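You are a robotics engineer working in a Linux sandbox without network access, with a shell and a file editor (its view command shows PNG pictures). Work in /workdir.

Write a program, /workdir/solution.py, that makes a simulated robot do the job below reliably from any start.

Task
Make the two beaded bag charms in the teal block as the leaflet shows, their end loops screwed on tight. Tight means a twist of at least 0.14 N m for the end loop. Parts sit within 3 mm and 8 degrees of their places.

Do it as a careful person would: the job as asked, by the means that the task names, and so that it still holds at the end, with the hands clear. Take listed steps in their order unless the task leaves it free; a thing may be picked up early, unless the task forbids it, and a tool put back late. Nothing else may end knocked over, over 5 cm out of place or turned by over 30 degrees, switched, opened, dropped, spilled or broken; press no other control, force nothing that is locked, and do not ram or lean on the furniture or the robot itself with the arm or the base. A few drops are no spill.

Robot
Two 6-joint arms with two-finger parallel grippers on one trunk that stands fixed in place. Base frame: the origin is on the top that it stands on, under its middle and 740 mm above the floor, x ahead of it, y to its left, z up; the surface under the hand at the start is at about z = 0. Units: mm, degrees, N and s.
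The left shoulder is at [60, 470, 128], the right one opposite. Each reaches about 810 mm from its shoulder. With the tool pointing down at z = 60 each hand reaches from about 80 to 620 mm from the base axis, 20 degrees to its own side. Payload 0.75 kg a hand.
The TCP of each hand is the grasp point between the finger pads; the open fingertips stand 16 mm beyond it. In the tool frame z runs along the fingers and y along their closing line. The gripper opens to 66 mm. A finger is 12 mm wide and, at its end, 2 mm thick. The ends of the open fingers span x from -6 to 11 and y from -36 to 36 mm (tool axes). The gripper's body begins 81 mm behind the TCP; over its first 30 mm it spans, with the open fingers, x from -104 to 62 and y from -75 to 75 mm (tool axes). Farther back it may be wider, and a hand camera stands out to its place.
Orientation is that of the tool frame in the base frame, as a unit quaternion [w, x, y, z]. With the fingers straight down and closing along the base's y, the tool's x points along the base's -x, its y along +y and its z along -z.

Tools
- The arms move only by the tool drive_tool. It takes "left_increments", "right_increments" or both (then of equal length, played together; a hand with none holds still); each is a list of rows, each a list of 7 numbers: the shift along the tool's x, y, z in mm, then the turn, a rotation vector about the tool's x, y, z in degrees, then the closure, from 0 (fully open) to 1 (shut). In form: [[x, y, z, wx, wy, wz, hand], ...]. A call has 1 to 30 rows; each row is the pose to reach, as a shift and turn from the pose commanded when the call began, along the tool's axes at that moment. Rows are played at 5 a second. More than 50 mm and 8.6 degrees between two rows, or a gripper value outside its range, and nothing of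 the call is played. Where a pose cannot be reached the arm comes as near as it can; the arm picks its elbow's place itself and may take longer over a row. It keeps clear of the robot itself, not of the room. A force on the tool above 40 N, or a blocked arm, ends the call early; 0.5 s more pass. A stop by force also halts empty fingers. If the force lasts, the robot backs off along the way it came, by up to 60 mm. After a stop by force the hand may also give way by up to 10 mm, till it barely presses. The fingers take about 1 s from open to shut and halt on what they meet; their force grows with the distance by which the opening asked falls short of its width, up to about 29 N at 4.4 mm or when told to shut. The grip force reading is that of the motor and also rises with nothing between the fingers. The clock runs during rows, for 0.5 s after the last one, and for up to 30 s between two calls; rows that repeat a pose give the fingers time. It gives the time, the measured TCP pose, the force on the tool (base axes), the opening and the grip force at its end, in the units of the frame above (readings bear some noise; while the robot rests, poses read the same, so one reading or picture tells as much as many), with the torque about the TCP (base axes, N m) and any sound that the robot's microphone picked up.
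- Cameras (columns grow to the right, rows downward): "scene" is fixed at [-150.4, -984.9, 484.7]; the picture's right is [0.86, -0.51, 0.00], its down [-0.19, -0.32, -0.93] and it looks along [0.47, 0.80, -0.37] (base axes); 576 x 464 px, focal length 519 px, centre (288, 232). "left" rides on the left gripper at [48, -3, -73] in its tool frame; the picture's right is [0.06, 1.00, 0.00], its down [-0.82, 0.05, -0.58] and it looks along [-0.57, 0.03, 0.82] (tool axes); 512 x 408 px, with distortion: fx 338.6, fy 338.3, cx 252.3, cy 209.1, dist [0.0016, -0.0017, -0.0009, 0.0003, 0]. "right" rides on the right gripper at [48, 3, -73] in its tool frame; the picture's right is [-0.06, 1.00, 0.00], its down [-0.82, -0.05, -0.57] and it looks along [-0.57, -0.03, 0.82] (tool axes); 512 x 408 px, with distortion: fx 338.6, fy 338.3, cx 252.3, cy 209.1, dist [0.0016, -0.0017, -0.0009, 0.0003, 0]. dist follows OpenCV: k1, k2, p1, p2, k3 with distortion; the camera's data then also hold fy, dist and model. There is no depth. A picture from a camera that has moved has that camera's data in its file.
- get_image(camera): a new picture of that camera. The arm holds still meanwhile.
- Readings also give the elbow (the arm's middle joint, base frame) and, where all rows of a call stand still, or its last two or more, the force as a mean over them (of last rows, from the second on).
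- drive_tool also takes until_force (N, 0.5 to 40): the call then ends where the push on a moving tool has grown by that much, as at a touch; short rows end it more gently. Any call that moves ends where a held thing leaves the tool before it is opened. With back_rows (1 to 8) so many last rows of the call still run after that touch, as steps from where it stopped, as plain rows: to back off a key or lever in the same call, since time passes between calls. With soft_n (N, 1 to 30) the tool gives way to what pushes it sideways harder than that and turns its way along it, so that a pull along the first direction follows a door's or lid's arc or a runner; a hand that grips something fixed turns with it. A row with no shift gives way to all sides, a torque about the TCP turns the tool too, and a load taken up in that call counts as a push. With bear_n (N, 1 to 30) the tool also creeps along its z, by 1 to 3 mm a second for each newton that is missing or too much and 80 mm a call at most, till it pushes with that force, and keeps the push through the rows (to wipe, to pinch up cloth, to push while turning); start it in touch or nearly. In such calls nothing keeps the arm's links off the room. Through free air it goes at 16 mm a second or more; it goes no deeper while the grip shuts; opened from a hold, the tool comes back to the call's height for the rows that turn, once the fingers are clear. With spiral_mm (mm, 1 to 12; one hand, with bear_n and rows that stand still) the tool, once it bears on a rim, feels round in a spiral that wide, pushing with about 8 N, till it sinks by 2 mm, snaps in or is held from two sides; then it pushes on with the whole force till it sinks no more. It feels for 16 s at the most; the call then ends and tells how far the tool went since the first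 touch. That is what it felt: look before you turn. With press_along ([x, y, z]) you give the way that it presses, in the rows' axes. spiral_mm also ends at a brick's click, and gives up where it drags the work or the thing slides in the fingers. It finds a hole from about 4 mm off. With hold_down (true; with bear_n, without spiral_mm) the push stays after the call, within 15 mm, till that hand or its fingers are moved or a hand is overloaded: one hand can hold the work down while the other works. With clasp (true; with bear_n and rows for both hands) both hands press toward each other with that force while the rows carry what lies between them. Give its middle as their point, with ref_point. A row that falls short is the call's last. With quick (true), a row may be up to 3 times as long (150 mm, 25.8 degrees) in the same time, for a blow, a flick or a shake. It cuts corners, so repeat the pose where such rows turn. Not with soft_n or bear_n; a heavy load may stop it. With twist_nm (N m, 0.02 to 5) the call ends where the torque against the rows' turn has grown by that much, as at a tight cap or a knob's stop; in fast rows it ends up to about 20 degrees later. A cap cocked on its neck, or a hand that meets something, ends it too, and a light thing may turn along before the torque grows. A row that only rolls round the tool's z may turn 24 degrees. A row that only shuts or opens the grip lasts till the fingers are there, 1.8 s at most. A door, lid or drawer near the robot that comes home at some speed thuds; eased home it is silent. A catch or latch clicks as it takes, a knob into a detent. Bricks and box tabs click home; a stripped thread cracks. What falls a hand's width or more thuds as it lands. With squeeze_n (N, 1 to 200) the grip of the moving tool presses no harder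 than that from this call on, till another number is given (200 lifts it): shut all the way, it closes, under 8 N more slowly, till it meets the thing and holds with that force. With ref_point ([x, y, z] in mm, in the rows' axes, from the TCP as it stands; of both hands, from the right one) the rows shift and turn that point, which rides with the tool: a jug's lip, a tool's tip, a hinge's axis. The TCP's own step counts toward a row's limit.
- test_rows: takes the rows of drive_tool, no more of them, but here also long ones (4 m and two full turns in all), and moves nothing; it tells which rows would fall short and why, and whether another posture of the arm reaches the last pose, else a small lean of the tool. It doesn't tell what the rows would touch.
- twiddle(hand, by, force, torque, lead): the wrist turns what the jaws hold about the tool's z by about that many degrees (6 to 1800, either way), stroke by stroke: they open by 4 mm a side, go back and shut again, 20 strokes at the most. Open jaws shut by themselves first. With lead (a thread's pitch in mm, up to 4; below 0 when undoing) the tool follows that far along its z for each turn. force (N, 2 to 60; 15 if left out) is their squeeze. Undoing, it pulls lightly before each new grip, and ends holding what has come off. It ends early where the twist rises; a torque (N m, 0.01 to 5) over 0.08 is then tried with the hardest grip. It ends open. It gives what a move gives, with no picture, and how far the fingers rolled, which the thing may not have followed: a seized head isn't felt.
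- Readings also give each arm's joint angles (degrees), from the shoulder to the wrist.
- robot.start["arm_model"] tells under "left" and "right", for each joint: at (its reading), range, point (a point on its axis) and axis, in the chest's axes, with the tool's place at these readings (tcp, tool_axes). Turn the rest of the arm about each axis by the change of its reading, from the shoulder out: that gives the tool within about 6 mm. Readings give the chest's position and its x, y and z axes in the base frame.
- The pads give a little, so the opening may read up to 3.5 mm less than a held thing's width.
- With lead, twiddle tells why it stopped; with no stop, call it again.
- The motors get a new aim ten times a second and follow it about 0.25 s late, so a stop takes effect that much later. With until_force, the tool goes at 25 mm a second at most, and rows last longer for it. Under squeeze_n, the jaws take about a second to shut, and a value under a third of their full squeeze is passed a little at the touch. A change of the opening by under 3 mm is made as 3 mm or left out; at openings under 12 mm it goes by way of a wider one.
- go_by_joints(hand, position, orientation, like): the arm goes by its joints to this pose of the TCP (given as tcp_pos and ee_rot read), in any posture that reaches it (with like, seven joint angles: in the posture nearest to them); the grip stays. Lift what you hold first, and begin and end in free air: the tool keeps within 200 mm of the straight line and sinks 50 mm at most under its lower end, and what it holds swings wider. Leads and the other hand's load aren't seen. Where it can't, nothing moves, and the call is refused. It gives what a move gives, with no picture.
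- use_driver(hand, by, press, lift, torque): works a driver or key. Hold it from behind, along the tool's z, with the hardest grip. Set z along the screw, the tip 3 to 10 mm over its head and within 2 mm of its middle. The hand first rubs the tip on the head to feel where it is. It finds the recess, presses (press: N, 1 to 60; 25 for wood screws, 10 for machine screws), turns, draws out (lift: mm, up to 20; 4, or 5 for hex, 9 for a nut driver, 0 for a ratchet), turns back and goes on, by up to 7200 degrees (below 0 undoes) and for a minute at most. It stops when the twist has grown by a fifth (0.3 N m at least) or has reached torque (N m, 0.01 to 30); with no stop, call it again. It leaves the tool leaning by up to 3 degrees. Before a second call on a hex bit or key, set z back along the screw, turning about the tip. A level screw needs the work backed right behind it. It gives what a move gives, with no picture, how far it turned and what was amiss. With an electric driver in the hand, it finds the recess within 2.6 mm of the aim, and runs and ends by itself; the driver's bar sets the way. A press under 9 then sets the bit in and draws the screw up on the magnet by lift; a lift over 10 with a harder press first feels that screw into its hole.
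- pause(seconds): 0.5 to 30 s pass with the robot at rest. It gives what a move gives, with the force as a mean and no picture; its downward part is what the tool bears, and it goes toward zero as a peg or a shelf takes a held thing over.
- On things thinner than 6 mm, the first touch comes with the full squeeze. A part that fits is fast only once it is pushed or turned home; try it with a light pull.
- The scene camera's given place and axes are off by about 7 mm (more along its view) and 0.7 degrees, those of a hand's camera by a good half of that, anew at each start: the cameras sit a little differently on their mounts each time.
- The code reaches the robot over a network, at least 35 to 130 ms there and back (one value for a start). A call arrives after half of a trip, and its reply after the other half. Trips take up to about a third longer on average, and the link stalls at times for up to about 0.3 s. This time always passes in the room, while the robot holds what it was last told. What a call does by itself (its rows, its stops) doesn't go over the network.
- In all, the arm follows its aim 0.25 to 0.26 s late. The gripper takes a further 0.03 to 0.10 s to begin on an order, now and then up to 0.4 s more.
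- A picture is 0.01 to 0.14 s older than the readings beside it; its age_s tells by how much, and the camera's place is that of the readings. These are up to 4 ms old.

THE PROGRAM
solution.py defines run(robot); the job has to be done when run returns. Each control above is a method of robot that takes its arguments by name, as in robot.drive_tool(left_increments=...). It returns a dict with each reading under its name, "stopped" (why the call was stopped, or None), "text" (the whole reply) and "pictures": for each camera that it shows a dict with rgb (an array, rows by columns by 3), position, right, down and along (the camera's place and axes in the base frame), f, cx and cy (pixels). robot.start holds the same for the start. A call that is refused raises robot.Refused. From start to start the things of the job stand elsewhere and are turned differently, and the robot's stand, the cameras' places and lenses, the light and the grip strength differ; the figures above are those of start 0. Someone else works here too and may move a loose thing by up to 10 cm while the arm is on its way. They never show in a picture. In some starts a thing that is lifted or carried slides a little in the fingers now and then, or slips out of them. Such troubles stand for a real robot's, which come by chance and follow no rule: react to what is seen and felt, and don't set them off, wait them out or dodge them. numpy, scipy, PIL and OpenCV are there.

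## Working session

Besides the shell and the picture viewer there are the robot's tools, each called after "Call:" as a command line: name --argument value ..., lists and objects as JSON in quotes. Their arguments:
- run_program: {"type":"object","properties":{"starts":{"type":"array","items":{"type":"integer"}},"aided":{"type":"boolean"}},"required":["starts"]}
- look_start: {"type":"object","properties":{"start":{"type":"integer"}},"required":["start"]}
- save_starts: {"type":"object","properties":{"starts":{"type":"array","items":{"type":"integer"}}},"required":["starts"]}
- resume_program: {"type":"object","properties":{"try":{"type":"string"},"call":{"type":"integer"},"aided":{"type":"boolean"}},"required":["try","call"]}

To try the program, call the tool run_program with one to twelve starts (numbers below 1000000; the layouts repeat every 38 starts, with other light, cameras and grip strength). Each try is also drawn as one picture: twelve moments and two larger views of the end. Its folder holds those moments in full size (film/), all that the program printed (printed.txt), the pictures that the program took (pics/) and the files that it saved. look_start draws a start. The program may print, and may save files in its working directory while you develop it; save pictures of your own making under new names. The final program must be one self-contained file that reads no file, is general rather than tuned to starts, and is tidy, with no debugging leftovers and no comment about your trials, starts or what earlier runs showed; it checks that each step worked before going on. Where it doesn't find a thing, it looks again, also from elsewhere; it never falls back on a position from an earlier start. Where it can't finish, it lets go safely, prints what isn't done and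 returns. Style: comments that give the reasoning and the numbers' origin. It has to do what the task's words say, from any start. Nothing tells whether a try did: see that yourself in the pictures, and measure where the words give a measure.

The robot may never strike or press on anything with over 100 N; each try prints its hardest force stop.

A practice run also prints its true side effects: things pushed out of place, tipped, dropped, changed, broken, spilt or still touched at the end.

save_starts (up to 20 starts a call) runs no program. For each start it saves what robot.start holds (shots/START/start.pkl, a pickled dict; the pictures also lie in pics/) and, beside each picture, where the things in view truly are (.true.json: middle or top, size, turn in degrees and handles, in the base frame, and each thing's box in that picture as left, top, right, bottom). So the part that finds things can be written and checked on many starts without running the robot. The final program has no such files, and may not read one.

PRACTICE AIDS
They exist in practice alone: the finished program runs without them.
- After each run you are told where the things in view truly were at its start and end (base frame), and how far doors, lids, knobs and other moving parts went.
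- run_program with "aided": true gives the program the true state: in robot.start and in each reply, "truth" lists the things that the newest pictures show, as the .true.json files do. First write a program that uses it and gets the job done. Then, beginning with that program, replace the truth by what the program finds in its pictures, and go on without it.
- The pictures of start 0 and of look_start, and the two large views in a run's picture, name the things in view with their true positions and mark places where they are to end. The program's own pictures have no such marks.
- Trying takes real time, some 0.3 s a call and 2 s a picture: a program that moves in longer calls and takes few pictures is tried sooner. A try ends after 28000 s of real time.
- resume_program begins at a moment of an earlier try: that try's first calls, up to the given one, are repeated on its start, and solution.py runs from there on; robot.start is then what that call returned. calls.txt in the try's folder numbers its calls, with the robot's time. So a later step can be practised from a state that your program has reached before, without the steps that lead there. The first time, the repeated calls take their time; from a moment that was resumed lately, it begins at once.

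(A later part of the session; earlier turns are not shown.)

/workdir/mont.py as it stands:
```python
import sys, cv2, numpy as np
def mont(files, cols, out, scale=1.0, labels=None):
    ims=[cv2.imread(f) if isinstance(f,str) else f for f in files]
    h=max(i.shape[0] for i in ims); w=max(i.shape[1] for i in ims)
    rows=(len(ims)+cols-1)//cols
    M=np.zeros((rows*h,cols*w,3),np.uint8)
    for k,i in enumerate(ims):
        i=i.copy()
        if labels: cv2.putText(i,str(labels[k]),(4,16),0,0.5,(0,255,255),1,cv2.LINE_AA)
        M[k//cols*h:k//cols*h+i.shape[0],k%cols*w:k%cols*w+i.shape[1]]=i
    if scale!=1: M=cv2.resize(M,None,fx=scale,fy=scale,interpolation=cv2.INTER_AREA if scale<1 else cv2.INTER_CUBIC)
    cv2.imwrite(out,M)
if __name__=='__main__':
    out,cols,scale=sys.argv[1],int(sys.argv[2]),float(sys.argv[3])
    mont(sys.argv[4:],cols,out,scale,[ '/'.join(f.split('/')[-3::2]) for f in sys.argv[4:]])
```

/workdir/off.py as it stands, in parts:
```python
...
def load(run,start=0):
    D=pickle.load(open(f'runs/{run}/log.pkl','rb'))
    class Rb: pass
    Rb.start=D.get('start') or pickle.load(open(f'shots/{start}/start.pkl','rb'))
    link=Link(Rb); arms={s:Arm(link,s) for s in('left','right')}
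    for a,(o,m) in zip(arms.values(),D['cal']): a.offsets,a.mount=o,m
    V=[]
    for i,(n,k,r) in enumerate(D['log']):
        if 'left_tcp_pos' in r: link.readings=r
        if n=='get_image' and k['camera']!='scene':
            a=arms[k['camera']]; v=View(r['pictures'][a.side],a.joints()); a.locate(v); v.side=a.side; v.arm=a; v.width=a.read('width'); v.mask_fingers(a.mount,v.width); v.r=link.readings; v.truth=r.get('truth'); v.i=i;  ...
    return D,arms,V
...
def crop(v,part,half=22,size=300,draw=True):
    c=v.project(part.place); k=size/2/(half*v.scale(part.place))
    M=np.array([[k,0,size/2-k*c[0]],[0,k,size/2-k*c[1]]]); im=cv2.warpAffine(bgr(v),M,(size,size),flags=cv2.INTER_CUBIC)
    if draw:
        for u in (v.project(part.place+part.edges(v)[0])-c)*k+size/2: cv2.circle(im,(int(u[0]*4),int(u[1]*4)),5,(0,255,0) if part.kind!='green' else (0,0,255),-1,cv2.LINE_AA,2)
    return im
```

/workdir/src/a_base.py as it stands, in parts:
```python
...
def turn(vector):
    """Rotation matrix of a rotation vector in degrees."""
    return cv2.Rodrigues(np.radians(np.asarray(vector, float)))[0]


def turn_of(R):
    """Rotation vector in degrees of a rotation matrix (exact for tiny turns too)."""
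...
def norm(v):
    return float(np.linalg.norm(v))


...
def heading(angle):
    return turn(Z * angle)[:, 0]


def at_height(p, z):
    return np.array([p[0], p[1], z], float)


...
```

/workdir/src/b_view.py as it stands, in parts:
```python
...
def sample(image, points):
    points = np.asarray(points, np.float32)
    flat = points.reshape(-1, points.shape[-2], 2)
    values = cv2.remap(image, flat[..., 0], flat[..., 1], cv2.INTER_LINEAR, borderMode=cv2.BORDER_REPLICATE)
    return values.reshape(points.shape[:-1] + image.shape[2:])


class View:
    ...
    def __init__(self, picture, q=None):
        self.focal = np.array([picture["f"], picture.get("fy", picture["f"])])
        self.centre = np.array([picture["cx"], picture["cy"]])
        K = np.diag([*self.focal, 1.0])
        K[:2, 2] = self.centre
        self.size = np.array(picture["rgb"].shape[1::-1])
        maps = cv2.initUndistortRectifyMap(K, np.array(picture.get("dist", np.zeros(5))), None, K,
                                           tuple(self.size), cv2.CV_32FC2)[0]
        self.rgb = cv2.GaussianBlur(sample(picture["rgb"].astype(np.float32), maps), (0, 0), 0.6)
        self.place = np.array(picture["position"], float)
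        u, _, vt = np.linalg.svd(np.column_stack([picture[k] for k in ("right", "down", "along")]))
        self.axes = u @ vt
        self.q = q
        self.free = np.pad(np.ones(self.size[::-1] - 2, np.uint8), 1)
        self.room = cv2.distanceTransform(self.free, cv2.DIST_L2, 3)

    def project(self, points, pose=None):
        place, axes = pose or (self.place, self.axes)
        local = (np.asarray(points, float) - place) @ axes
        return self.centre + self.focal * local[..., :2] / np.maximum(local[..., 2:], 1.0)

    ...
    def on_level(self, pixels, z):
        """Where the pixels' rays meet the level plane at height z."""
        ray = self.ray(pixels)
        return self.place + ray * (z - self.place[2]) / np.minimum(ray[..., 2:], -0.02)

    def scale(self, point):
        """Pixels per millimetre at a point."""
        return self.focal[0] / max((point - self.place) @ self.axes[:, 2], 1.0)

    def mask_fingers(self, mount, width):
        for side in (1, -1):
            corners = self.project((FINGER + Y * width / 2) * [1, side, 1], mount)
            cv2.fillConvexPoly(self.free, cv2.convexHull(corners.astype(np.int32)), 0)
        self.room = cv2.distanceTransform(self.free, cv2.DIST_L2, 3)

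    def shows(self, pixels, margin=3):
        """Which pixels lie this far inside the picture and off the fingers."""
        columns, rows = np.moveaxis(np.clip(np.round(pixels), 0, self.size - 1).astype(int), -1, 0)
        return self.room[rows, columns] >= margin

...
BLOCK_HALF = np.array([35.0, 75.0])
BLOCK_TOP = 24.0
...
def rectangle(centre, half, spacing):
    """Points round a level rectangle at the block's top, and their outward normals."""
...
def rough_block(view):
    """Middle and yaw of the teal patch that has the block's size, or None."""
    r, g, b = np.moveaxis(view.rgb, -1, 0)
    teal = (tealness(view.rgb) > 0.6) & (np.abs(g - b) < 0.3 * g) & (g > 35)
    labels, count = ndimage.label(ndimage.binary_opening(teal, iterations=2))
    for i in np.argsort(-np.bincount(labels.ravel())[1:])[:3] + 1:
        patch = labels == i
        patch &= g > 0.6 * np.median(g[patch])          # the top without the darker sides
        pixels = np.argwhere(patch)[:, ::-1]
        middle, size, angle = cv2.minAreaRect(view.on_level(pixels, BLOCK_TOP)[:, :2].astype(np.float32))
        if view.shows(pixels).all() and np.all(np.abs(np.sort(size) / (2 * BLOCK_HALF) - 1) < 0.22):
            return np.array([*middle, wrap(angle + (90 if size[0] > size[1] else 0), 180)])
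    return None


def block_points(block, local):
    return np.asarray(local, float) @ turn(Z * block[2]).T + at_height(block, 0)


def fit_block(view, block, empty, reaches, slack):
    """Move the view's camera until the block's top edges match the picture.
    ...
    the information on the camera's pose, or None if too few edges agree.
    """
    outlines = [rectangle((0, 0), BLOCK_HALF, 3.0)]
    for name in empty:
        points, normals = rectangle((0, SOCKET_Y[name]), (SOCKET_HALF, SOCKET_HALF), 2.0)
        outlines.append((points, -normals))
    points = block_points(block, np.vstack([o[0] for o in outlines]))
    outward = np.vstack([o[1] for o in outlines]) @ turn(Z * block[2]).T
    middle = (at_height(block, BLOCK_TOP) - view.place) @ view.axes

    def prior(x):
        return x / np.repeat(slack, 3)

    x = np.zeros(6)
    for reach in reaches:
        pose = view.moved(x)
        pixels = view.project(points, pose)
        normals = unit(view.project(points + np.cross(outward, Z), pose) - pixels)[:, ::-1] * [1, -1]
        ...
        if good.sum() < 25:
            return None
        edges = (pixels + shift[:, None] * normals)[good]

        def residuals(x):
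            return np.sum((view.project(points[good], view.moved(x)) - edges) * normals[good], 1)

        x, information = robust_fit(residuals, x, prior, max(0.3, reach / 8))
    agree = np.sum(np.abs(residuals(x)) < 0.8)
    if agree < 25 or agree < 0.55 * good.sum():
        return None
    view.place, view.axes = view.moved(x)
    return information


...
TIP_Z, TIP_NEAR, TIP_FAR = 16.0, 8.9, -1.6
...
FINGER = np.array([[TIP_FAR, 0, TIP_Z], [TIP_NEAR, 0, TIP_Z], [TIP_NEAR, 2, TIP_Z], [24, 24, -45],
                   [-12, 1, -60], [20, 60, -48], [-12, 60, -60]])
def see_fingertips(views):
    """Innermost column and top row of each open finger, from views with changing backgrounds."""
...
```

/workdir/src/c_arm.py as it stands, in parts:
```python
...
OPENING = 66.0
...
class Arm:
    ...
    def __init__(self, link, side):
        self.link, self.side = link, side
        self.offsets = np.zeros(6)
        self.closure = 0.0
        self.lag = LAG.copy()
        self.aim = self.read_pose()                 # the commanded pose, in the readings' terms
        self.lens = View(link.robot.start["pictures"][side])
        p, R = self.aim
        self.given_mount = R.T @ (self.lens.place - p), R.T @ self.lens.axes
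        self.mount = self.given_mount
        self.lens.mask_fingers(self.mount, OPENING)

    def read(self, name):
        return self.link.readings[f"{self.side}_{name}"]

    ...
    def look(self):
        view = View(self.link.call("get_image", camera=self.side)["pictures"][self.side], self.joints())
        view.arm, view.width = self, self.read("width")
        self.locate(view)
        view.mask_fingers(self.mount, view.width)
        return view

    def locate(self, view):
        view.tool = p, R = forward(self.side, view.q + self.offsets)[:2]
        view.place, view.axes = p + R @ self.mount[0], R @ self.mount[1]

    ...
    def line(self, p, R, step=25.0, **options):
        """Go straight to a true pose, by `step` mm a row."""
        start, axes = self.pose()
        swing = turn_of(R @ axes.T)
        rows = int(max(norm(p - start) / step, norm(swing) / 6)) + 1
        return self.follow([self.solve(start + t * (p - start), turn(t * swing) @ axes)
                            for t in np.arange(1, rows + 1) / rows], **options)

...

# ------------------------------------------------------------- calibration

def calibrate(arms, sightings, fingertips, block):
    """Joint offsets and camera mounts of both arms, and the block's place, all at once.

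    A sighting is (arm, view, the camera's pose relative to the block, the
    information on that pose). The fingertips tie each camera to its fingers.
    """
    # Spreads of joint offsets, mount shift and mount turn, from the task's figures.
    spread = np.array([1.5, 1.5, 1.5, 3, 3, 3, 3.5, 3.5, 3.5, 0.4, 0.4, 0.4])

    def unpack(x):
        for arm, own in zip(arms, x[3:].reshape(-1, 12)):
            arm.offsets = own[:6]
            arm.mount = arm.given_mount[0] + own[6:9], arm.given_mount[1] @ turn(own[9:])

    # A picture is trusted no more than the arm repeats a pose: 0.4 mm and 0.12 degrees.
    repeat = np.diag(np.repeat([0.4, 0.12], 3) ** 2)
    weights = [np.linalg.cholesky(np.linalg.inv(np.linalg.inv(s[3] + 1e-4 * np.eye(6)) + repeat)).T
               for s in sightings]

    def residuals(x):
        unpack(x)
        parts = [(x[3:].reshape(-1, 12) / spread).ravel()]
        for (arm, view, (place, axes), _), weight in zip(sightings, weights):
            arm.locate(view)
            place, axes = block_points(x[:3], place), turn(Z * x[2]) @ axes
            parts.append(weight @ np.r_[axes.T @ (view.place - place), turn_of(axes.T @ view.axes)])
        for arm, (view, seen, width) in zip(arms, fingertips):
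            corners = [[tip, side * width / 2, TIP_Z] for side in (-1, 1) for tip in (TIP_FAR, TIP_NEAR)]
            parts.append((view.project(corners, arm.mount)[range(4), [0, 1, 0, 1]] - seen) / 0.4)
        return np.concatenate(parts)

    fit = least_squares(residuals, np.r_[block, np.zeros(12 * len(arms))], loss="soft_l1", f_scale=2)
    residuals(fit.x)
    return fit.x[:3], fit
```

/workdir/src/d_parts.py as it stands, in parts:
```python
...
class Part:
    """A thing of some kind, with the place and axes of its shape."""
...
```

View /workdir/tmp/a.png

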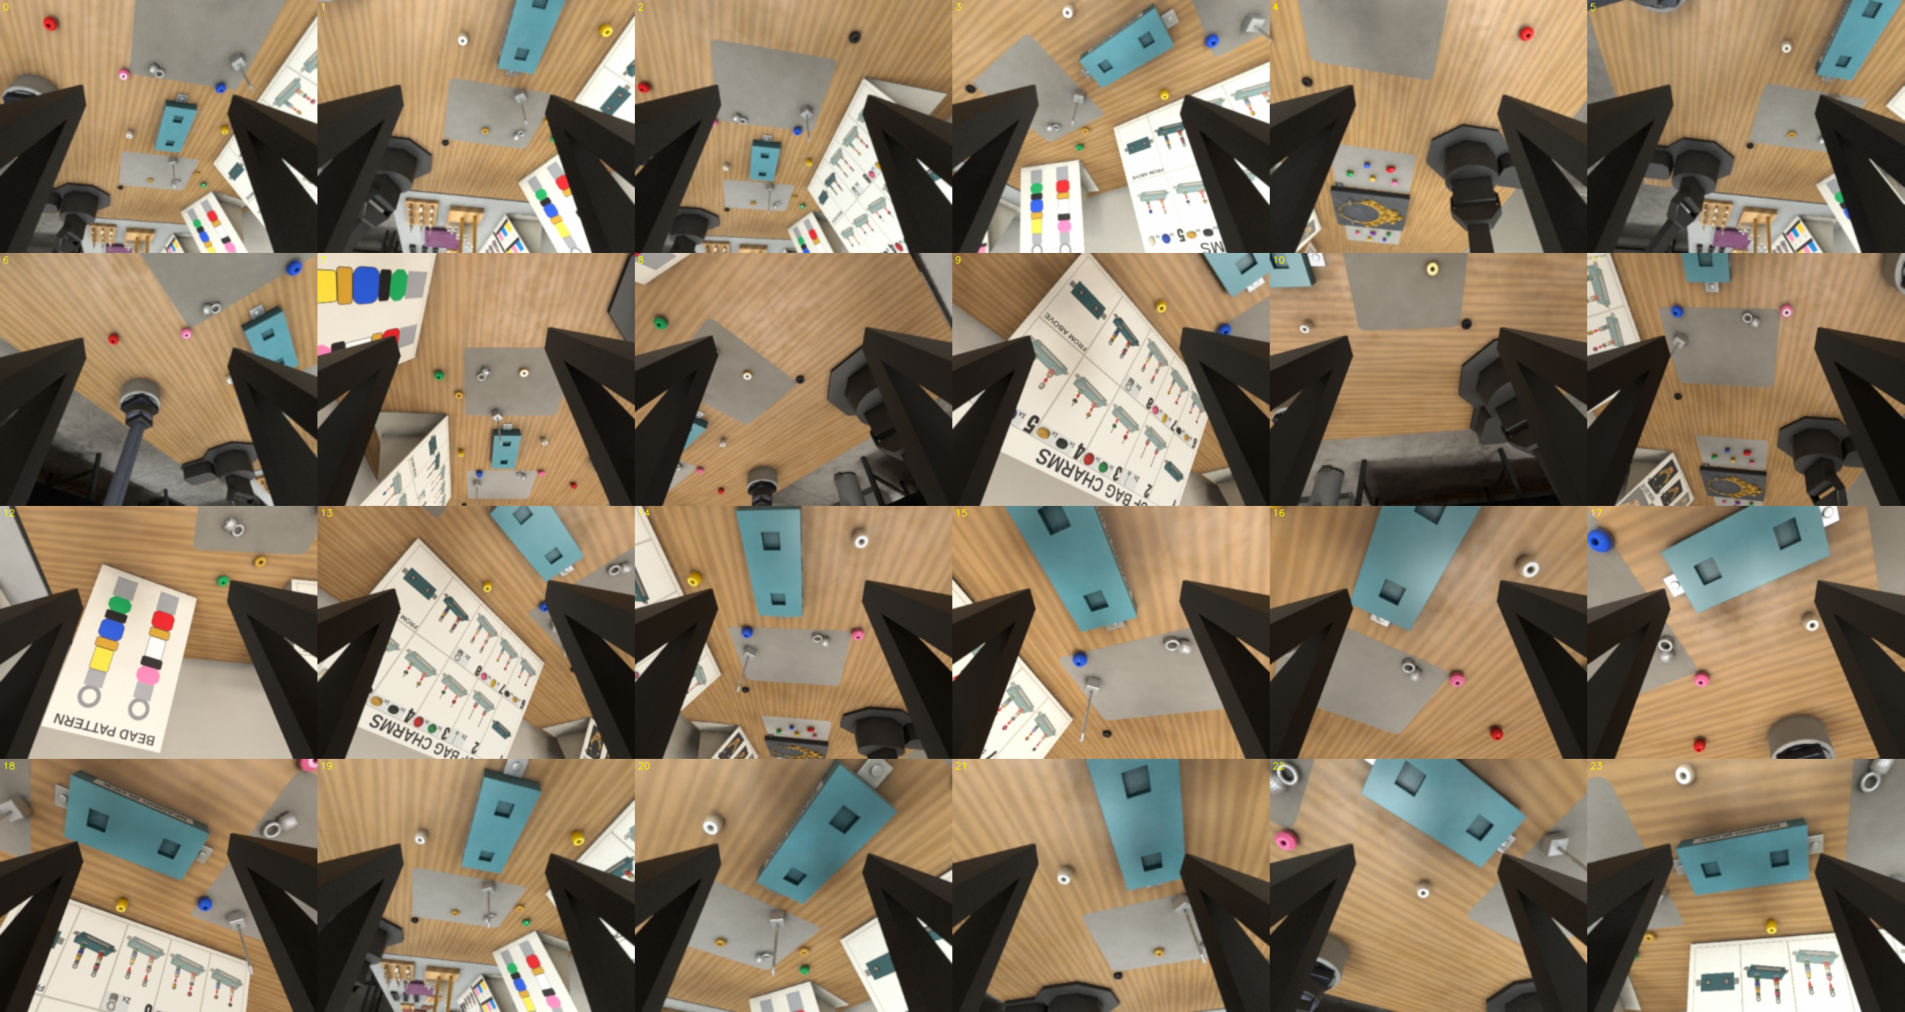

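```bash
cd /workdir; python3 - <<'E'
s=open('src/c_arm.py').read()
i=s.index("# ------------------------------------------------------------- calibration")
s=s[:i]+'''# ------------------------------------------------------------- calibration

# Spreads of an arm's joint offsets, its camera's shift and its camera's turn, from the task's figures.
ARM_SPREAD = np.array([1.5, 1.5, 1.5, 3, 3, 3, 3.5, 3.5, 3.5, 0.4, 0.4, 0.4])
# A picture is trusted no more than the readings tell the camera's pose: 0.4 mm and 0.12 degrees.
POSE_NOISE = np.repeat([0.4, 0.12], 3)


def sight_block(view, block, reaches, empty=("left", "right")):
    """Note in the view where its camera stood relative to the block, and how surely."""
    information = fit_block(view, block, empty, reaches, (15, 5))
    if information is not None:
        back = turn(-Z * block[2])
        weight = np.linalg.inv(np.linalg.inv(information + 1e-4 * np.eye(6)) + np.diag(POSE_NOISE ** 2))
        view.sighting = back @ (view.place - at_height(block, 0)), back @ view.axes, np.linalg.cholesky(weight).T
    view.arm.locate(view)


def calibrate(arms, views, block, marks=()):
    """Joint offsets and camera mounts of both arms, and the block's place, all at once.

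    The block's sightings give each camera's true poses, the fingertips tie the
    camera to its fingers, and each mark (a height, and a list of views and
    pixels) is a part on the table that all of those rays have to meet.
    """
    def residuals(x):
        own = x[3:].reshape(len(arms), -1)
        found = [(own / ARM_SPREAD).ravel()]
        for arm, errors in zip(arms, own):
            arm.correct(errors)
            corners = [[tip, side * arm.open_width / 2, TIP_Z] for side in (-1, 1) for tip in (TIP_FAR, TIP_NEAR)]
            found.append((arm.lens.project(corners, arm.mount)[range(4), [0, 1, 0, 1]] - arm.fingertips) / 0.4)
        for view in views:
            view.arm.locate(view)
            if view.sighting:
                place, axes = block_points(x[:3], view.sighting[0]), turn(Z * x[2]) @ view.sighting[1]
                found.append(view.sighting[2] @ np.r_[axes.T @ (view.place - place), turn_of(axes.T @ view.axes)])
        for height, rays in marks:
            points = np.array([view.on_level(pixel, height) for view, pixel in rays])
            meeting = np.average(points, axis=0, weights=[view.scale(points[0]) ** 2 for view, _ in rays])
            found += [(view.project(meeting) - pixel) / 0.9 for view, pixel in rays]
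        return np.concatenate(found)

    fit = least_squares(residuals, np.r_[block, np.ravel([arm.errors for arm in arms])],
                        loss="soft_l1", f_scale=2, xtol=1e-4, max_nfev=25)
    residuals(fit.x)
    for view in views + [arm.lens for arm in arms]:
        view.mask_fingers()
    calibrate.fit = fit
    return fit.x[:3]
'''
s=s.replace('''        self.offsets = np.zeros(6)
        self.closure''','''        self.closure''')
s=s.replace('''        self.mount = self.given_mount
        self.lens.mask_fingers(self.mount, OPENING)
''','''        self.correct(np.zeros(12))
        self.open_width, self.fingertips = self.read("width"), None
        self.lens.arm, self.lens.width = self, self.open_width
        self.lens.mask_fingers()

    def correct(self, errors):
        self.errors, self.offsets = errors, errors[:6]
        self.mount = self.given_mount[0] + errors[6:9], self.given_mount[1] @ turn(errors[9:])
''')
s=s.replace("view.mask_fingers(self.mount, view.width)","view.mask_fingers()")
open('src/c_arm.py','w').write(s)
s=open('src/b_view.py').read()
s=s.replace('''    def mask_fingers(self, mount, width):
        for side in (1, -1):
            corners = self.project((FINGER + Y * width / 2) * [1, side, 1], mount)
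            cv2.fillConvexPoly(self.free, cv2.convexHull(corners.astype(np.int32)), 0)
        self.room = cv2.distanceTransform(self.free, cv2.DIST_L2, 3)
''','''    def mask_fingers(self):
        free = np.pad(np.ones(self.size[::-1] - 2, np.uint8), 1)
        for side in (1, -1):
            corners = self.project((FINGER + Y * self.width / 2) * [1, side, 1], self.arm.mount)
            cv2.fillConvexPoly(free, cv2.convexHull(corners.astype(np.int32)), 0)
        self.room = cv2.distanceTransform(free, cv2.DIST_L2, 3)
''')
s=s.replace('''        self.q = q
        self.free = np.pad(np.ones(self.size[::-1] - 2, np.uint8), 1)
        self.room = cv2.distanceTransform(self.free, cv2.DIST_L2, 3)
''','''        self.q, self.sighting = q, None
''')
open('src/b_view.py','w').write(s)
s=open('off.py').read()
s=s.replace("v.mask_fingers(a.mount,v.width)","v.mask_fingers()")
open('off.py','w').write(s)
E
cat > b4.py <<'E'
exec(open('off.py').read())
def prep(run):
    D,arms,V=load(run); A=list(arms.values())
    for a in A: a.fingertips=see_fingertips([v for v in V if v.arm is a])
    bs=[]
    for v in V:
        b=rough_block(v)
        if b is not None: sight_block(v,b,(20,12,8,4,2,2)); bs.append(b)
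    t=time.time(); b=calibrate(A,V,np.median(bs,0)); n0=sum(bool(v.sighting) for v in V)
    for k in range(2):
        for v in V:
            if not v.sighting and v.scale(at_height(b,24))>0.55: sight_block(v,b,(14,8,4,2,2))
        b=calibrate(A,V,b)
    f=calibrate.fit
    print(run,n0,[i for i,v in enumerate(V) if v.sighting],b,round(time.time()-t,1),'rms',f.fun[24:].std().round(2),np.abs(f.fun).max().round(1)); print(f.x[3:].reshape(2,12))
    T={}
    for v in V:
        for t in (v.truth['things'] if isinstance(v.truth,dict) else v.truth): T[tuple(t['centre'])]=t
    return D,A,V,b,list(T.values())
if __name__=='__main__':
  for s in range(6):
    D,A,V,b,T=prep(f'015_start{s}')
    print(len([t for t in T if t['name'].endswith(('bead','bar','loop'))]))
E
python3 b4.py
```

```text
015_start0 8 [0, 1, 2, 3, 4, 6, 7, 8, 9, 11, 14, 15, 16, 17, 18, 19, 20, 21, 22, 23] [264.91 -90.51  -0.6 ] 3.5 rms 1.14 3.9
[[ 0.44 -0.22  0.2  -2.3  -2.34  5.15 -2.29  0.31 -0.19  0.   -0.1   0.22]
 [-1.43  0.07 -0.58  2.29  0.53 -1.04  2.65 -3.47 -3.45 -0.01 -0.34  0.27]]
14
015_start1 8 [0, 1, 2, 3, 5, 6, 7, 8, 9, 10, 11, 13, 14, 15, 16, 17, 18, 19, 20, 21, 22, 23] [311.02 -42.85  -0.43] 3.7 rms 1.5 8.4
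[[-0.93  0.05 -0.63  0.35 -1.94 -6.37  0.61 -0.59  5.37 -0.43  0.13 -0.47]
 [ 2.46  0.96 -1.28 -6.85  0.41 -2.3  -6.38  0.61  2.03  0.    0.04 -0.17]]
14
015_start2 6 [0, 1, 2, 3, 4, 5, 7, 9, 10, 11, 13, 14, 15, 16, 17, 18, 19, 20, 21, 22, 23] [312.19 -38.91   0.21] 3.1 rms 1.07 4.8
[[ 0.53 -0.05 -0.42 -1.05  0.52 -0.96 -2.7   1.36  1.74 -0.48 -0.36 -0.21]
 [ 0.83  0.58 -1.17 -1.72 -0.08 -3.58  1.12 -0.55 -3.19 -0.14 -0.76  0.34]]
14
015_start3 9 [0, 1, 2, 3, 4, 6, 7, 8, 9, 11, 14, 15, 16, 17, 18, 19, 20, 21, 22, 23] [259.61 -89.48   0.15] 2.7 rms 1.08 4.2
[[ 0.49 -0.28  0.42 -1.38  0.23 -0.44  3.09  3.32 -1.69 -0.02  0.58  0.04]
 [ 0.49  0.32 -0.63 -0.36  0.21  2.26 -2.48 -1.33  5.81 -0.77 -0.21 -0.2 ]]
14
015_start4 8 [0, 1, 2, 3, 4, 6, 7, 8, 9, 11, 14, 15, 16, 17, 18, 19, 20, 21, 22, 23] [312.79 -41.99  -0.18] 3.3 rms 1.2 4.4
[[ 0.26  0.24 -0.72 -1.2  -0.65  0.38 -6.62 -2.17  6.87  0.09 -0.11 -0.32]
 [ 0.76  0.51 -0.9  -2.52  0.05  4.38 -5.59 -5.04  3.29  0.01 -0.25  0.15]]
14
015_start5 9 [0, 1, 2, 3, 4, 5, 6, 7, 10, 14, 15, 16, 17, 18, 19, 20, 21, 22, 23] [356.72  13.94   0.9 ] 3.0 rms 50.98 302.8
[[ 0.8  -0.15 -0.07 -0.25  3.22  2.97 -0.84  2.43 -1.23 -0.15 -0.15  0.05]
 [ 2.44  0.19 -0.68 -3.67 -1.01  6.52 -2.34  0.88  6.81 -0.48  0.12  0.64]]
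14
```

```bash
cd /workdir; cat > b5.py <<'E'
exec(open('b4.py').read().split("if __name__")[0])
D,A,V,b,T=prep('015_start5')
r=calibrate.fit.fun[32:].reshape(-1,6); S=[i for i,v in enumerate(V) if v.sighting]
print([(i,round(float(np.abs(x).max()),1)) for i,x in zip(S,r)])
out=[]
for v in V:
    im=bgr(v); P=block_points(b,rectangle((0,0),BLOCK_HALF,6)[0])
    for u in v.project(P): cv2.circle(im,tuple(np.clip(u,-99,999).astype(int).tolist()),2,(0,0,255),-1)
    out.append(im)
mont(out,6,'tmp/a.png',0.62,list(range(len(V))))
E
python3 b5.py
```

```text
015_start5 9 [0, 1, 2, 3, 4, 5, 6, 7, 10, 14, 15, 16, 17, 18, 19, 20, 21, 22, 23] [356.72  13.94   0.9 ] 3.8 rms 50.98 302.8
[[ 0.8  -0.15 -0.07 -0.25  3.22  2.97 -0.84  2.43 -1.23 -0.15 -0.15  0.05]
 [ 2.44  0.19 -0.68 -3.67 -1.01  6.52 -2.34  0.88  6.81 -0.48  0.12  0.64]]
[(0, 1.6), (1, 1.2), (2, 2.1), (3, 1.5), (4, 2.4), (5, 3.3), (6, 2.0), (7, 1.4), (10, 1.8), (14, 1.2), (15, 2.2), (16, 1.0), (17, 0.8), (18, 1.6), (19, 1.6), (20, 302.8), (21, 2.0), (22, 1.5), (23, 282.2)]
```

View /workdir/tmp/a.png

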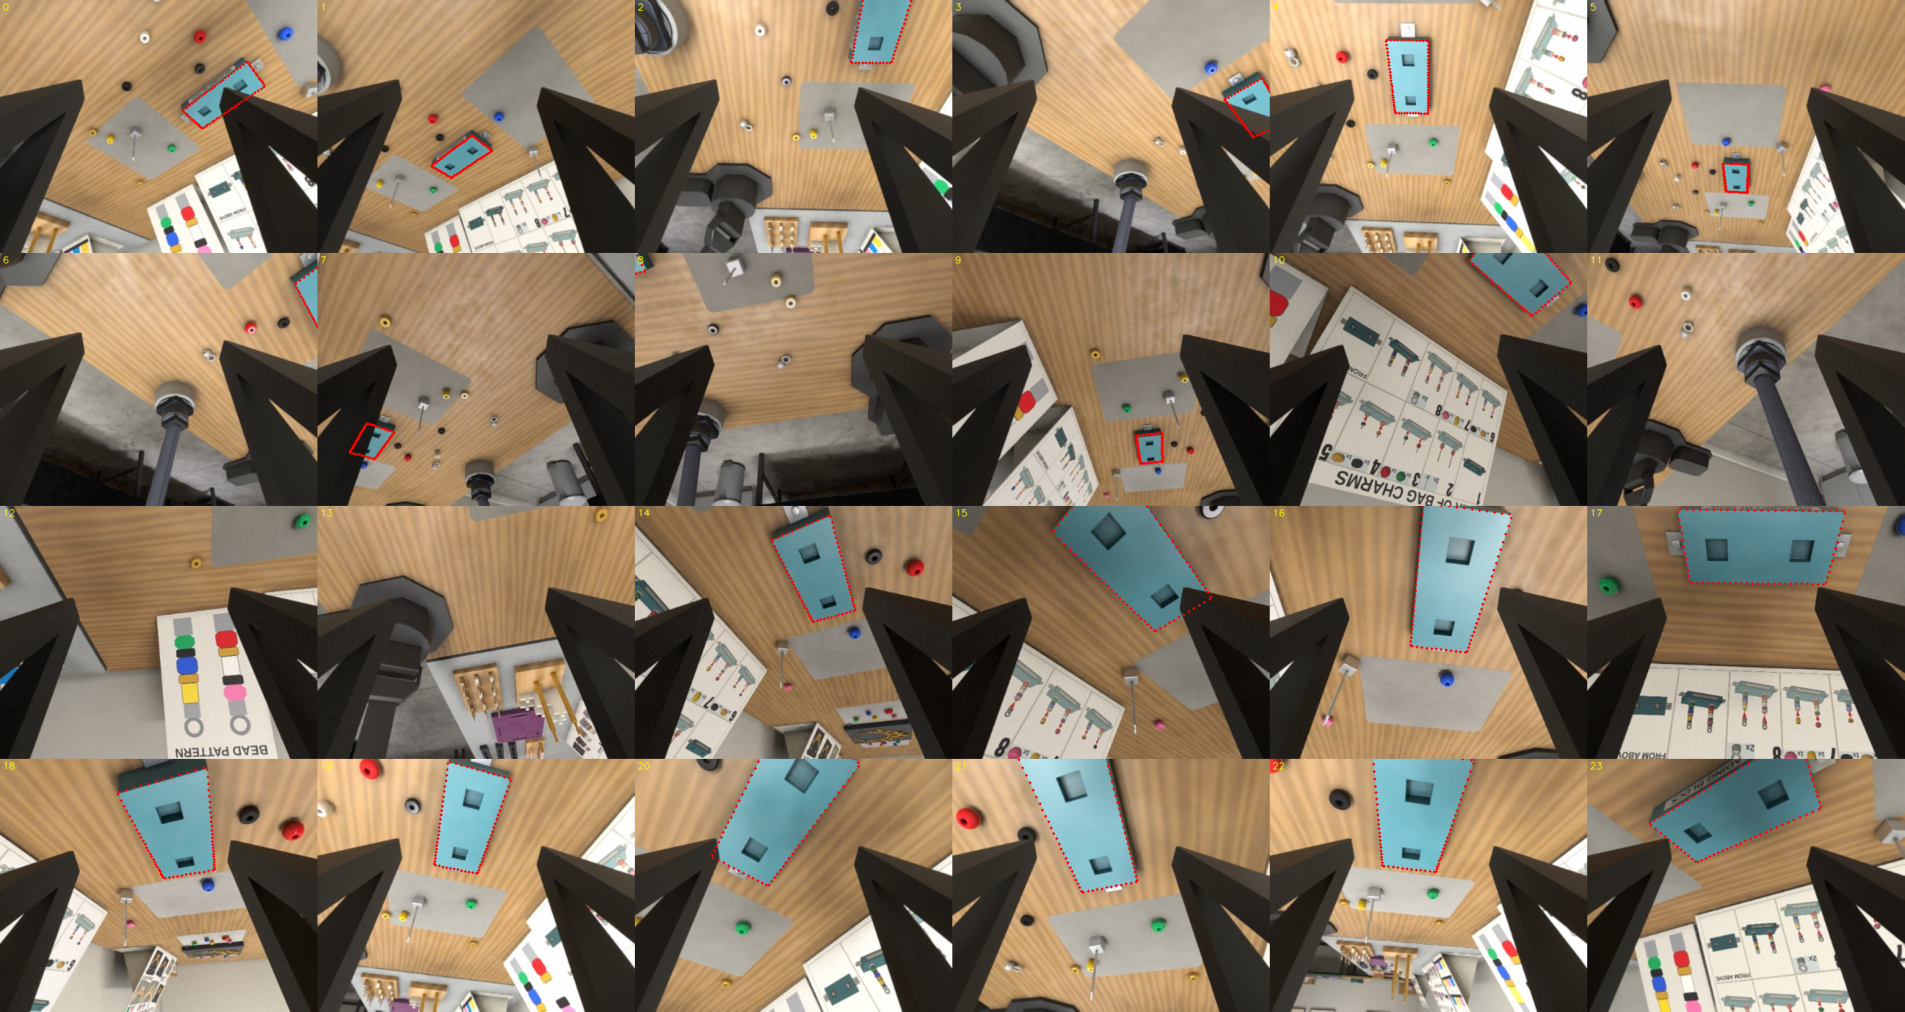

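```bash
cd /workdir; python3 - <<'E'
s=open('src/b_view.py').read()
s=s.replace('''    agree = np.sum(np.abs(residuals(x)) < 0.8)
    if agree < 25 or agree < 0.55 * good.sum():
        return None
''','''    agree = np.sum(np.abs(residuals(x)) < 0.8)
    fit_block.share = agree / view.shows(pixels).sum(), agree / good.sum()
    if agree < 40 or agree < 0.65 * view.shows(pixels).sum():
        return None
''')
s=s.replace("    middle = (at_height(block, BLOCK_TOP) - view.place) @ view.axes\n","")
s=s.replace("if view.shows(pixels).all() and","if view.shows(pixels, 6).all() and")
open('src/b_view.py','w').write(s)
E
cat > b4.py <<'E'
exec(open('off.py').read())
def prep(run,verbose=False):
    D,arms,V=load(run); A=list(arms.values())
    for a in A: a.fingertips=see_fingertips([v for v in V if v.arm is a])
    bs=[];sh=[]
    for v in V[:14]:
        b=rough_block(v)
        if b is not None: sight_block(v,b,(20,12,8,4,2,2)); bs.append(b); sh.append(fit_block.share[0])
    t=time.time(); b=calibrate(A,V,np.median(bs,0)); n0=[v.side[0] for v in V if v.sighting]
    for k in range(2):
        s2=[]
        for v in V:
            v.sighting=None; fit_block.share=(0,0)
            if v.scale(at_height(b,24))>0.55: sight_block(v,b,(14,8,4,2,2)[2*k:]); s2.append(fit_block.share[0])
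        b=calibrate(A,V,b)
    f=calibrate.fit
    print(run,n0,np.round(sh,2),len([i for i,v in enumerate(V) if v.sighting]),b,round(time.time()-t,1),'rms',f.fun[24:].std().round(2),np.abs(f.fun).max().round(1))
    if verbose: print(np.round(s2,2))
    T={}
    for v in V:
        for t in (v.truth['things'] if isinstance(v.truth,dict) else v.truth): T[tuple(t['centre'])]=t
    return D,A,V,b,list(T.values())
if __name__=='__main__':
  out={}
  for s in range(6):
    D,A,V,b,T=prep(f'015_start{s}',True)
    out[s]=([a.errors for a in A],b,T)
  pickle.dump(out,open('tmp/cal15.pkl','wb'))
E
python3 b4.py
```

```text
015_start0 ['l', 'l', 'l', 'r', 'r'] [1.   0.96 0.97 0.86 0.97] 19 [265.34 -90.62  -0.71] 6.7 rms 1.04 3.5
[1.   0.98 0.97 0.99 0.   0.99 0.97 0.97 0.93 0.   0.96 0.   0.   0.96 0.96 0.95 0.86 0.96 1.   0.97 0.93 0.97 1.  ]
015_start1 ['l', 'l', 'l'] [1.   0.97 1.  ] 21 [310.69 -42.93  -0.48] 4.6 rms 1.52 8.7
[1.   0.99 0.97 1.   0.   0.99 1.   0.99 0.71 0.89 0.   0.9  0.   0.96 0.98 0.99 0.95 0.94 1.   1.   0.99 0.96 0.94 1.  ]
015_start2 ['l', 'l', 'l', 'r'] [1.   0.97 1.   0.98] 21 [311.96 -38.76   0.24] 3.5 rms 1.09 4.6
[1.   0.99 0.97 1.   0.99 1.   0.98 0.   0.92 1.   1.   0.   0.99 0.96 0.99 0.95 0.88 0.99 1.   1.   0.94 0.91 0.99]
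015_start3 ['l', 'l', 'l', 'l', 'l', 'r'] [1.   1.   0.96 1.   1.   0.97] 19 [259.53 -89.58   0.17] 3.3 rms 1.02 3.2
[1.   1.   1.   1.   0.   1.   0.97 0.98 0.93 0.   0.97 0.   0.   1.   0.99 0.94 0.86 1.   1.   1.   0.93 1.   0.99]
015_start4 ['l', 'l', 'l', 'l', 'r', 'r'] [1.   1.   0.99 1.   0.79 0.97] 20 [312.8  -42.13  -0.18] 3.1 rms 1.19 4.5
[1.   0.99 1.   0.99 1.   0.   1.   0.92 0.97 0.95 0.   1.   0.   0.   0.97 0.97 0.94 0.9  0.98 1.   1.   0.92 0.87 0.99]
015_start5 ['l', 'l', 'l'] [0.99 0.96 0.97] 12 [356.67  14.74   0.85] 3.6 rms 0.72 2.3
[1.   0.99 0.98 1.   0.96 1.   0.   0.   0.   0.   0.   0.   1.   0.58 0.53 0.99 0.62 0.97 0.98 0.9  1.   0.99]
```

```bash
cd /workdir; sed -i 's/agree < 0.65 \* view.shows/agree < 0.75 * view.shows/' src/b_view.py; sed -i 's/for v in V\[:14\]:/for v in V:/; s/        b=rough_block(v)$/        b=rough_block(v) if run!="015_start5" or v not in V[19:] else None/' b4.py
python3 - <<'E'
s=open('/workdir/b4.py').read()
s=s.replace("    t=time.time(); b=calibrate(A,V,np.median(bs,0))","""    for a in A:
        if not any(v.sighting for v in V if v.arm is a):
            for v in V[14:]:
                if v.arm is a: sight_block(v,np.median(bs,0),(60,40,30,20,12,8,4,2,2))
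    t=time.time(); b=calibrate(A,V,np.median(bs,0))""")
open('/workdir/b4.py','w').write(s)
E
python3 b4.py | grep 015
cat >> off.py <<'E'
def loadcal(s):
    D,arms,V=load(f'015_start{s}'); A=list(arms.values()); E,b,T=pickle.load(open('tmp/cal15.pkl','rb'))[s]
    for a,e in zip(A,E): a.correct(e); a.fingertips=see_fingertips([v for v in V if v.arm is a])
    for v in V: v.arm.locate(v); v.mask_fingers()
    return A,V,b,T
E
cat > b6.py <<'E'
exec(open('off.py').read())
rows=[]
for s in (1,5):
    A,V,b,T=loadcal(s)
    for t in T:
        if not t['name'].endswith(('bead','bar','loop')): continue
        c=np.array(t['centre'],float); 
        if 'bar' in t['name']: c[2]=9
        p=Part('red',c,np.eye(3))
        vs=[v for v in V if v.shows(v.project(c),10) and v.scale(c)>0.55][:8]
        rows.append(np.hstack([crop(v,p,25,72,False) for v in vs]+[np.zeros((72,72,3),np.uint8)]*(9-len(vs))))
cv2.imwrite('tmp/a.png',np.hstack([np.vstack(rows[:14]),np.vstack(rows[14:])]))
E
python3 b6.py
```

```text
015_start0 ['l', 'l', 'l', 'r', 'r', 'l', 'l'] [1.   0.96 0.97 0.86 0.97 1.   1.  ] 19 [265.35 -90.62  -0.71] 3.8 rms 1.04 3.5
015_start1 ['l', 'l', 'l', 'r', 'l'] [1.   0.97 1.   1.   1.  ] 21 [310.12 -42.82  -0.59] 4.2 rms 1.52 10.6
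015_start2 ['l', 'l', 'l', 'r', 'r', 'l'] [1.   0.97 1.   0.98 1.   1.  ] 21 [311.94 -38.76   0.24] 2.7 rms 1.09 4.6
015_start3 ['l', 'l', 'l', 'l', 'l', 'r', 'l', 'l'] [1.   1.   0.96 1.   1.   0.97 1.   1.  ] 19 [259.55 -89.58   0.18] 3.5 rms 1.02 3.2
015_start4 ['l', 'l', 'l', 'l', 'r', 'r', 'l'] [1.   1.   0.99 1.   0.79 0.97 1.  ] 18 [313.19 -41.83  -0.19] 3.9 rms 1.08 4.0
015_start5 ['l', 'l', 'l', 'r', 'r'] [0.99 0.96 0.97 1.   1.  ] 17 [356.55  14.1    0.91] 3.1 rms 0.85 2.2
```

View /workdir/tmp/a.png

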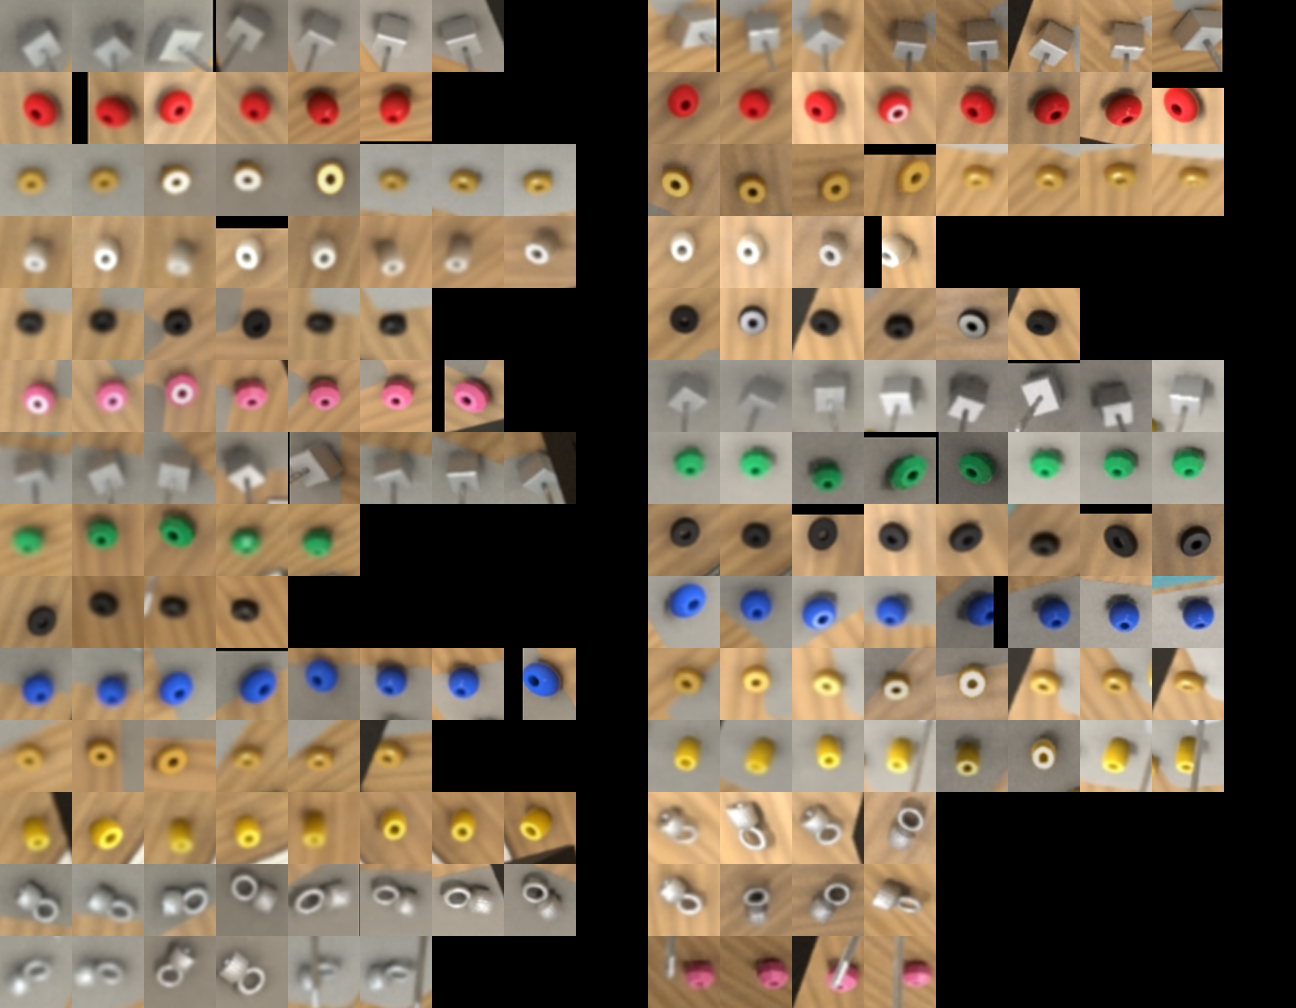

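```bash
cd /workdir; cat > src/f_find.py <<'E'


# ------------------------------------------------------------ finding things

# A plan of all the table that the arms reach: rows run along x, columns along y.
PLAN_STEP, PLAN_ORIGIN, PLAN_HEIGHT = 2.0, np.array([-100.0, -680.0]), 8.0
PLAN = np.stack([*(np.indices((420, 680)) * PLAN_STEP + PLAN_ORIGIN[:, None, None]),
                 np.full((420, 680), PLAN_HEIGHT)], axis=-1).astype(np.float32)
FAINT = 0.022               # change of colour per mm, as a share of the brightness, that half counts as an edge


def blur(image, sigma):
    return cv2.GaussianBlur(image, (0, 0), sigma)


def edge_field(rgb, step):
    """Strength (0 to 1) of the edge at each pixel, and its direction as a doubled angle."""
    level = np.log(rgb + 25)
    gx, gy = (cv2.Sobel(level, -1, *order, scale=1 / (8 * step)) for order in ((1, 0), (0, 1)))
    xx, yy, xy = (gx * gx).mean(2), (gy * gy).mean(2), (gx * gy).mean(2)
    return np.dstack([xx + yy, xx - yy, 2 * xy]) / (xx + yy + FAINT ** 2)[..., None]


def plans(views):
    """Over the views that show each spot of the table: how board-like and how part-like it looks."""
    total, weights = np.zeros(PLAN.shape[:2] + (2,)), np.zeros(PLAN.shape[:2])
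    for view in views:
        pixels = view.project(PLAN)
        distance = np.linalg.norm(PLAN - view.place, axis=2)
        shown = view.shows(pixels) & (distance < 1.9 * view.place[2]) & (distance < 650)
        rgb = sample(view.rgb, pixels)
        # The table is tan wood; paper is grey, and a third brighter than the wood or the mats.
        tint = (rgb[..., 0] - rgb[..., 2]) / (rgb[..., 0] + 1)
        wood = shown & (tint > 0.35)
        paper = (tint < 0.25) & (rgb[..., 1] > min(1.45 * np.median(rgb[wood, 1]) if wood.any() else 0, 225))
        paper = cv2.morphologyEx((paper & shown).astype(np.uint8), cv2.MORPH_CLOSE, np.ones((21, 21)))
        # A small thing has edges in all directions; grain and a mat's rim have them in one.
        field = blur(edge_field(rgb, PLAN_STEP) * shown[..., None], 7 / PLAN_STEP)
        round_edges = field[..., 0] - np.hypot(field[..., 1], field[..., 2])
        weight = ndimage.binary_erosion(shown, iterations=4) * (300 / distance) ** 2
        total += np.dstack([paper, round_edges]) * weight[..., None]
        weights += weight
    return np.moveaxis(total / (weights[..., None] + 1e-6), 2, 0)
E
cat > b7.py <<'E'
exec(open('off.py').read())
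out=[]
for s in range(6):
    A,V,b,T=loadcal(s); t=time.time()
    paper,blob=plans(V); print(time.time()-t)
    im=np.dstack([paper*255,np.clip(blob*600,0,255),np.clip(blob*600,0,255)]).astype(np.uint8).copy()
    vals=[]
    for t in T:
        u=((np.array(t['centre'][:2])-PLAN_ORIGIN)/2).astype(int)
        if t['name'].endswith(('bead','bar','loop')): cv2.circle(im,(int(u[1]),int(u[0])),12,(0,0,255),1); vals.append(blob[u[0]-4:u[0]+5,u[1]-4:u[1]+5].max())
        elif t['name'] in('leaflet','bead pattern card'):
            c=np.array(t['centre'],float); a=heading(t['yaw']); n=np.cross(Z,a); e=[c-n*t['size'][1]/2+k*a*t['size'][0]/2 for k in(1,-1)]
            cv2.line(im,*[tuple(((p[:2]-PLAN_ORIGIN)/2).astype(int)[::-1].tolist()) for p in e],(0,255,0),1)
    print(np.sort(vals)); out.append(im[::-1,::-1])
mont(out,2,'tmp/a.png')
E
python3 b7.py
```

```text
1.999056339263916
[0.48 0.49 0.5  0.59 0.66 0.7  0.71 0.71 0.73 0.73 0.73 0.74 0.76 0.78]
1.9909837245941162
[0.46 0.5  0.57 0.61 0.62 0.65 0.68 0.68 0.69 0.71 0.72 0.73 0.75 0.76]
1.7003931999206543
[0.52 0.55 0.59 0.6  0.63 0.69 0.7  0.71 0.71 0.73 0.73 0.73 0.77 0.77]
1.6019837856292725
[0.54 0.55 0.59 0.64 0.68 0.68 0.69 0.69 0.7  0.7  0.7  0.72 0.72 0.72]
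1.933912992477417
[0.46 0.52 0.59 0.64 0.68 0.69 0.71 0.71 0.71 0.72 0.72 0.73 0.76 0.77]
2.034177541732788
[0.   0.49 0.49 0.6  0.63 0.65 0.66 0.69 0.7  0.72 0.73 0.74 0.75 0.77]
```

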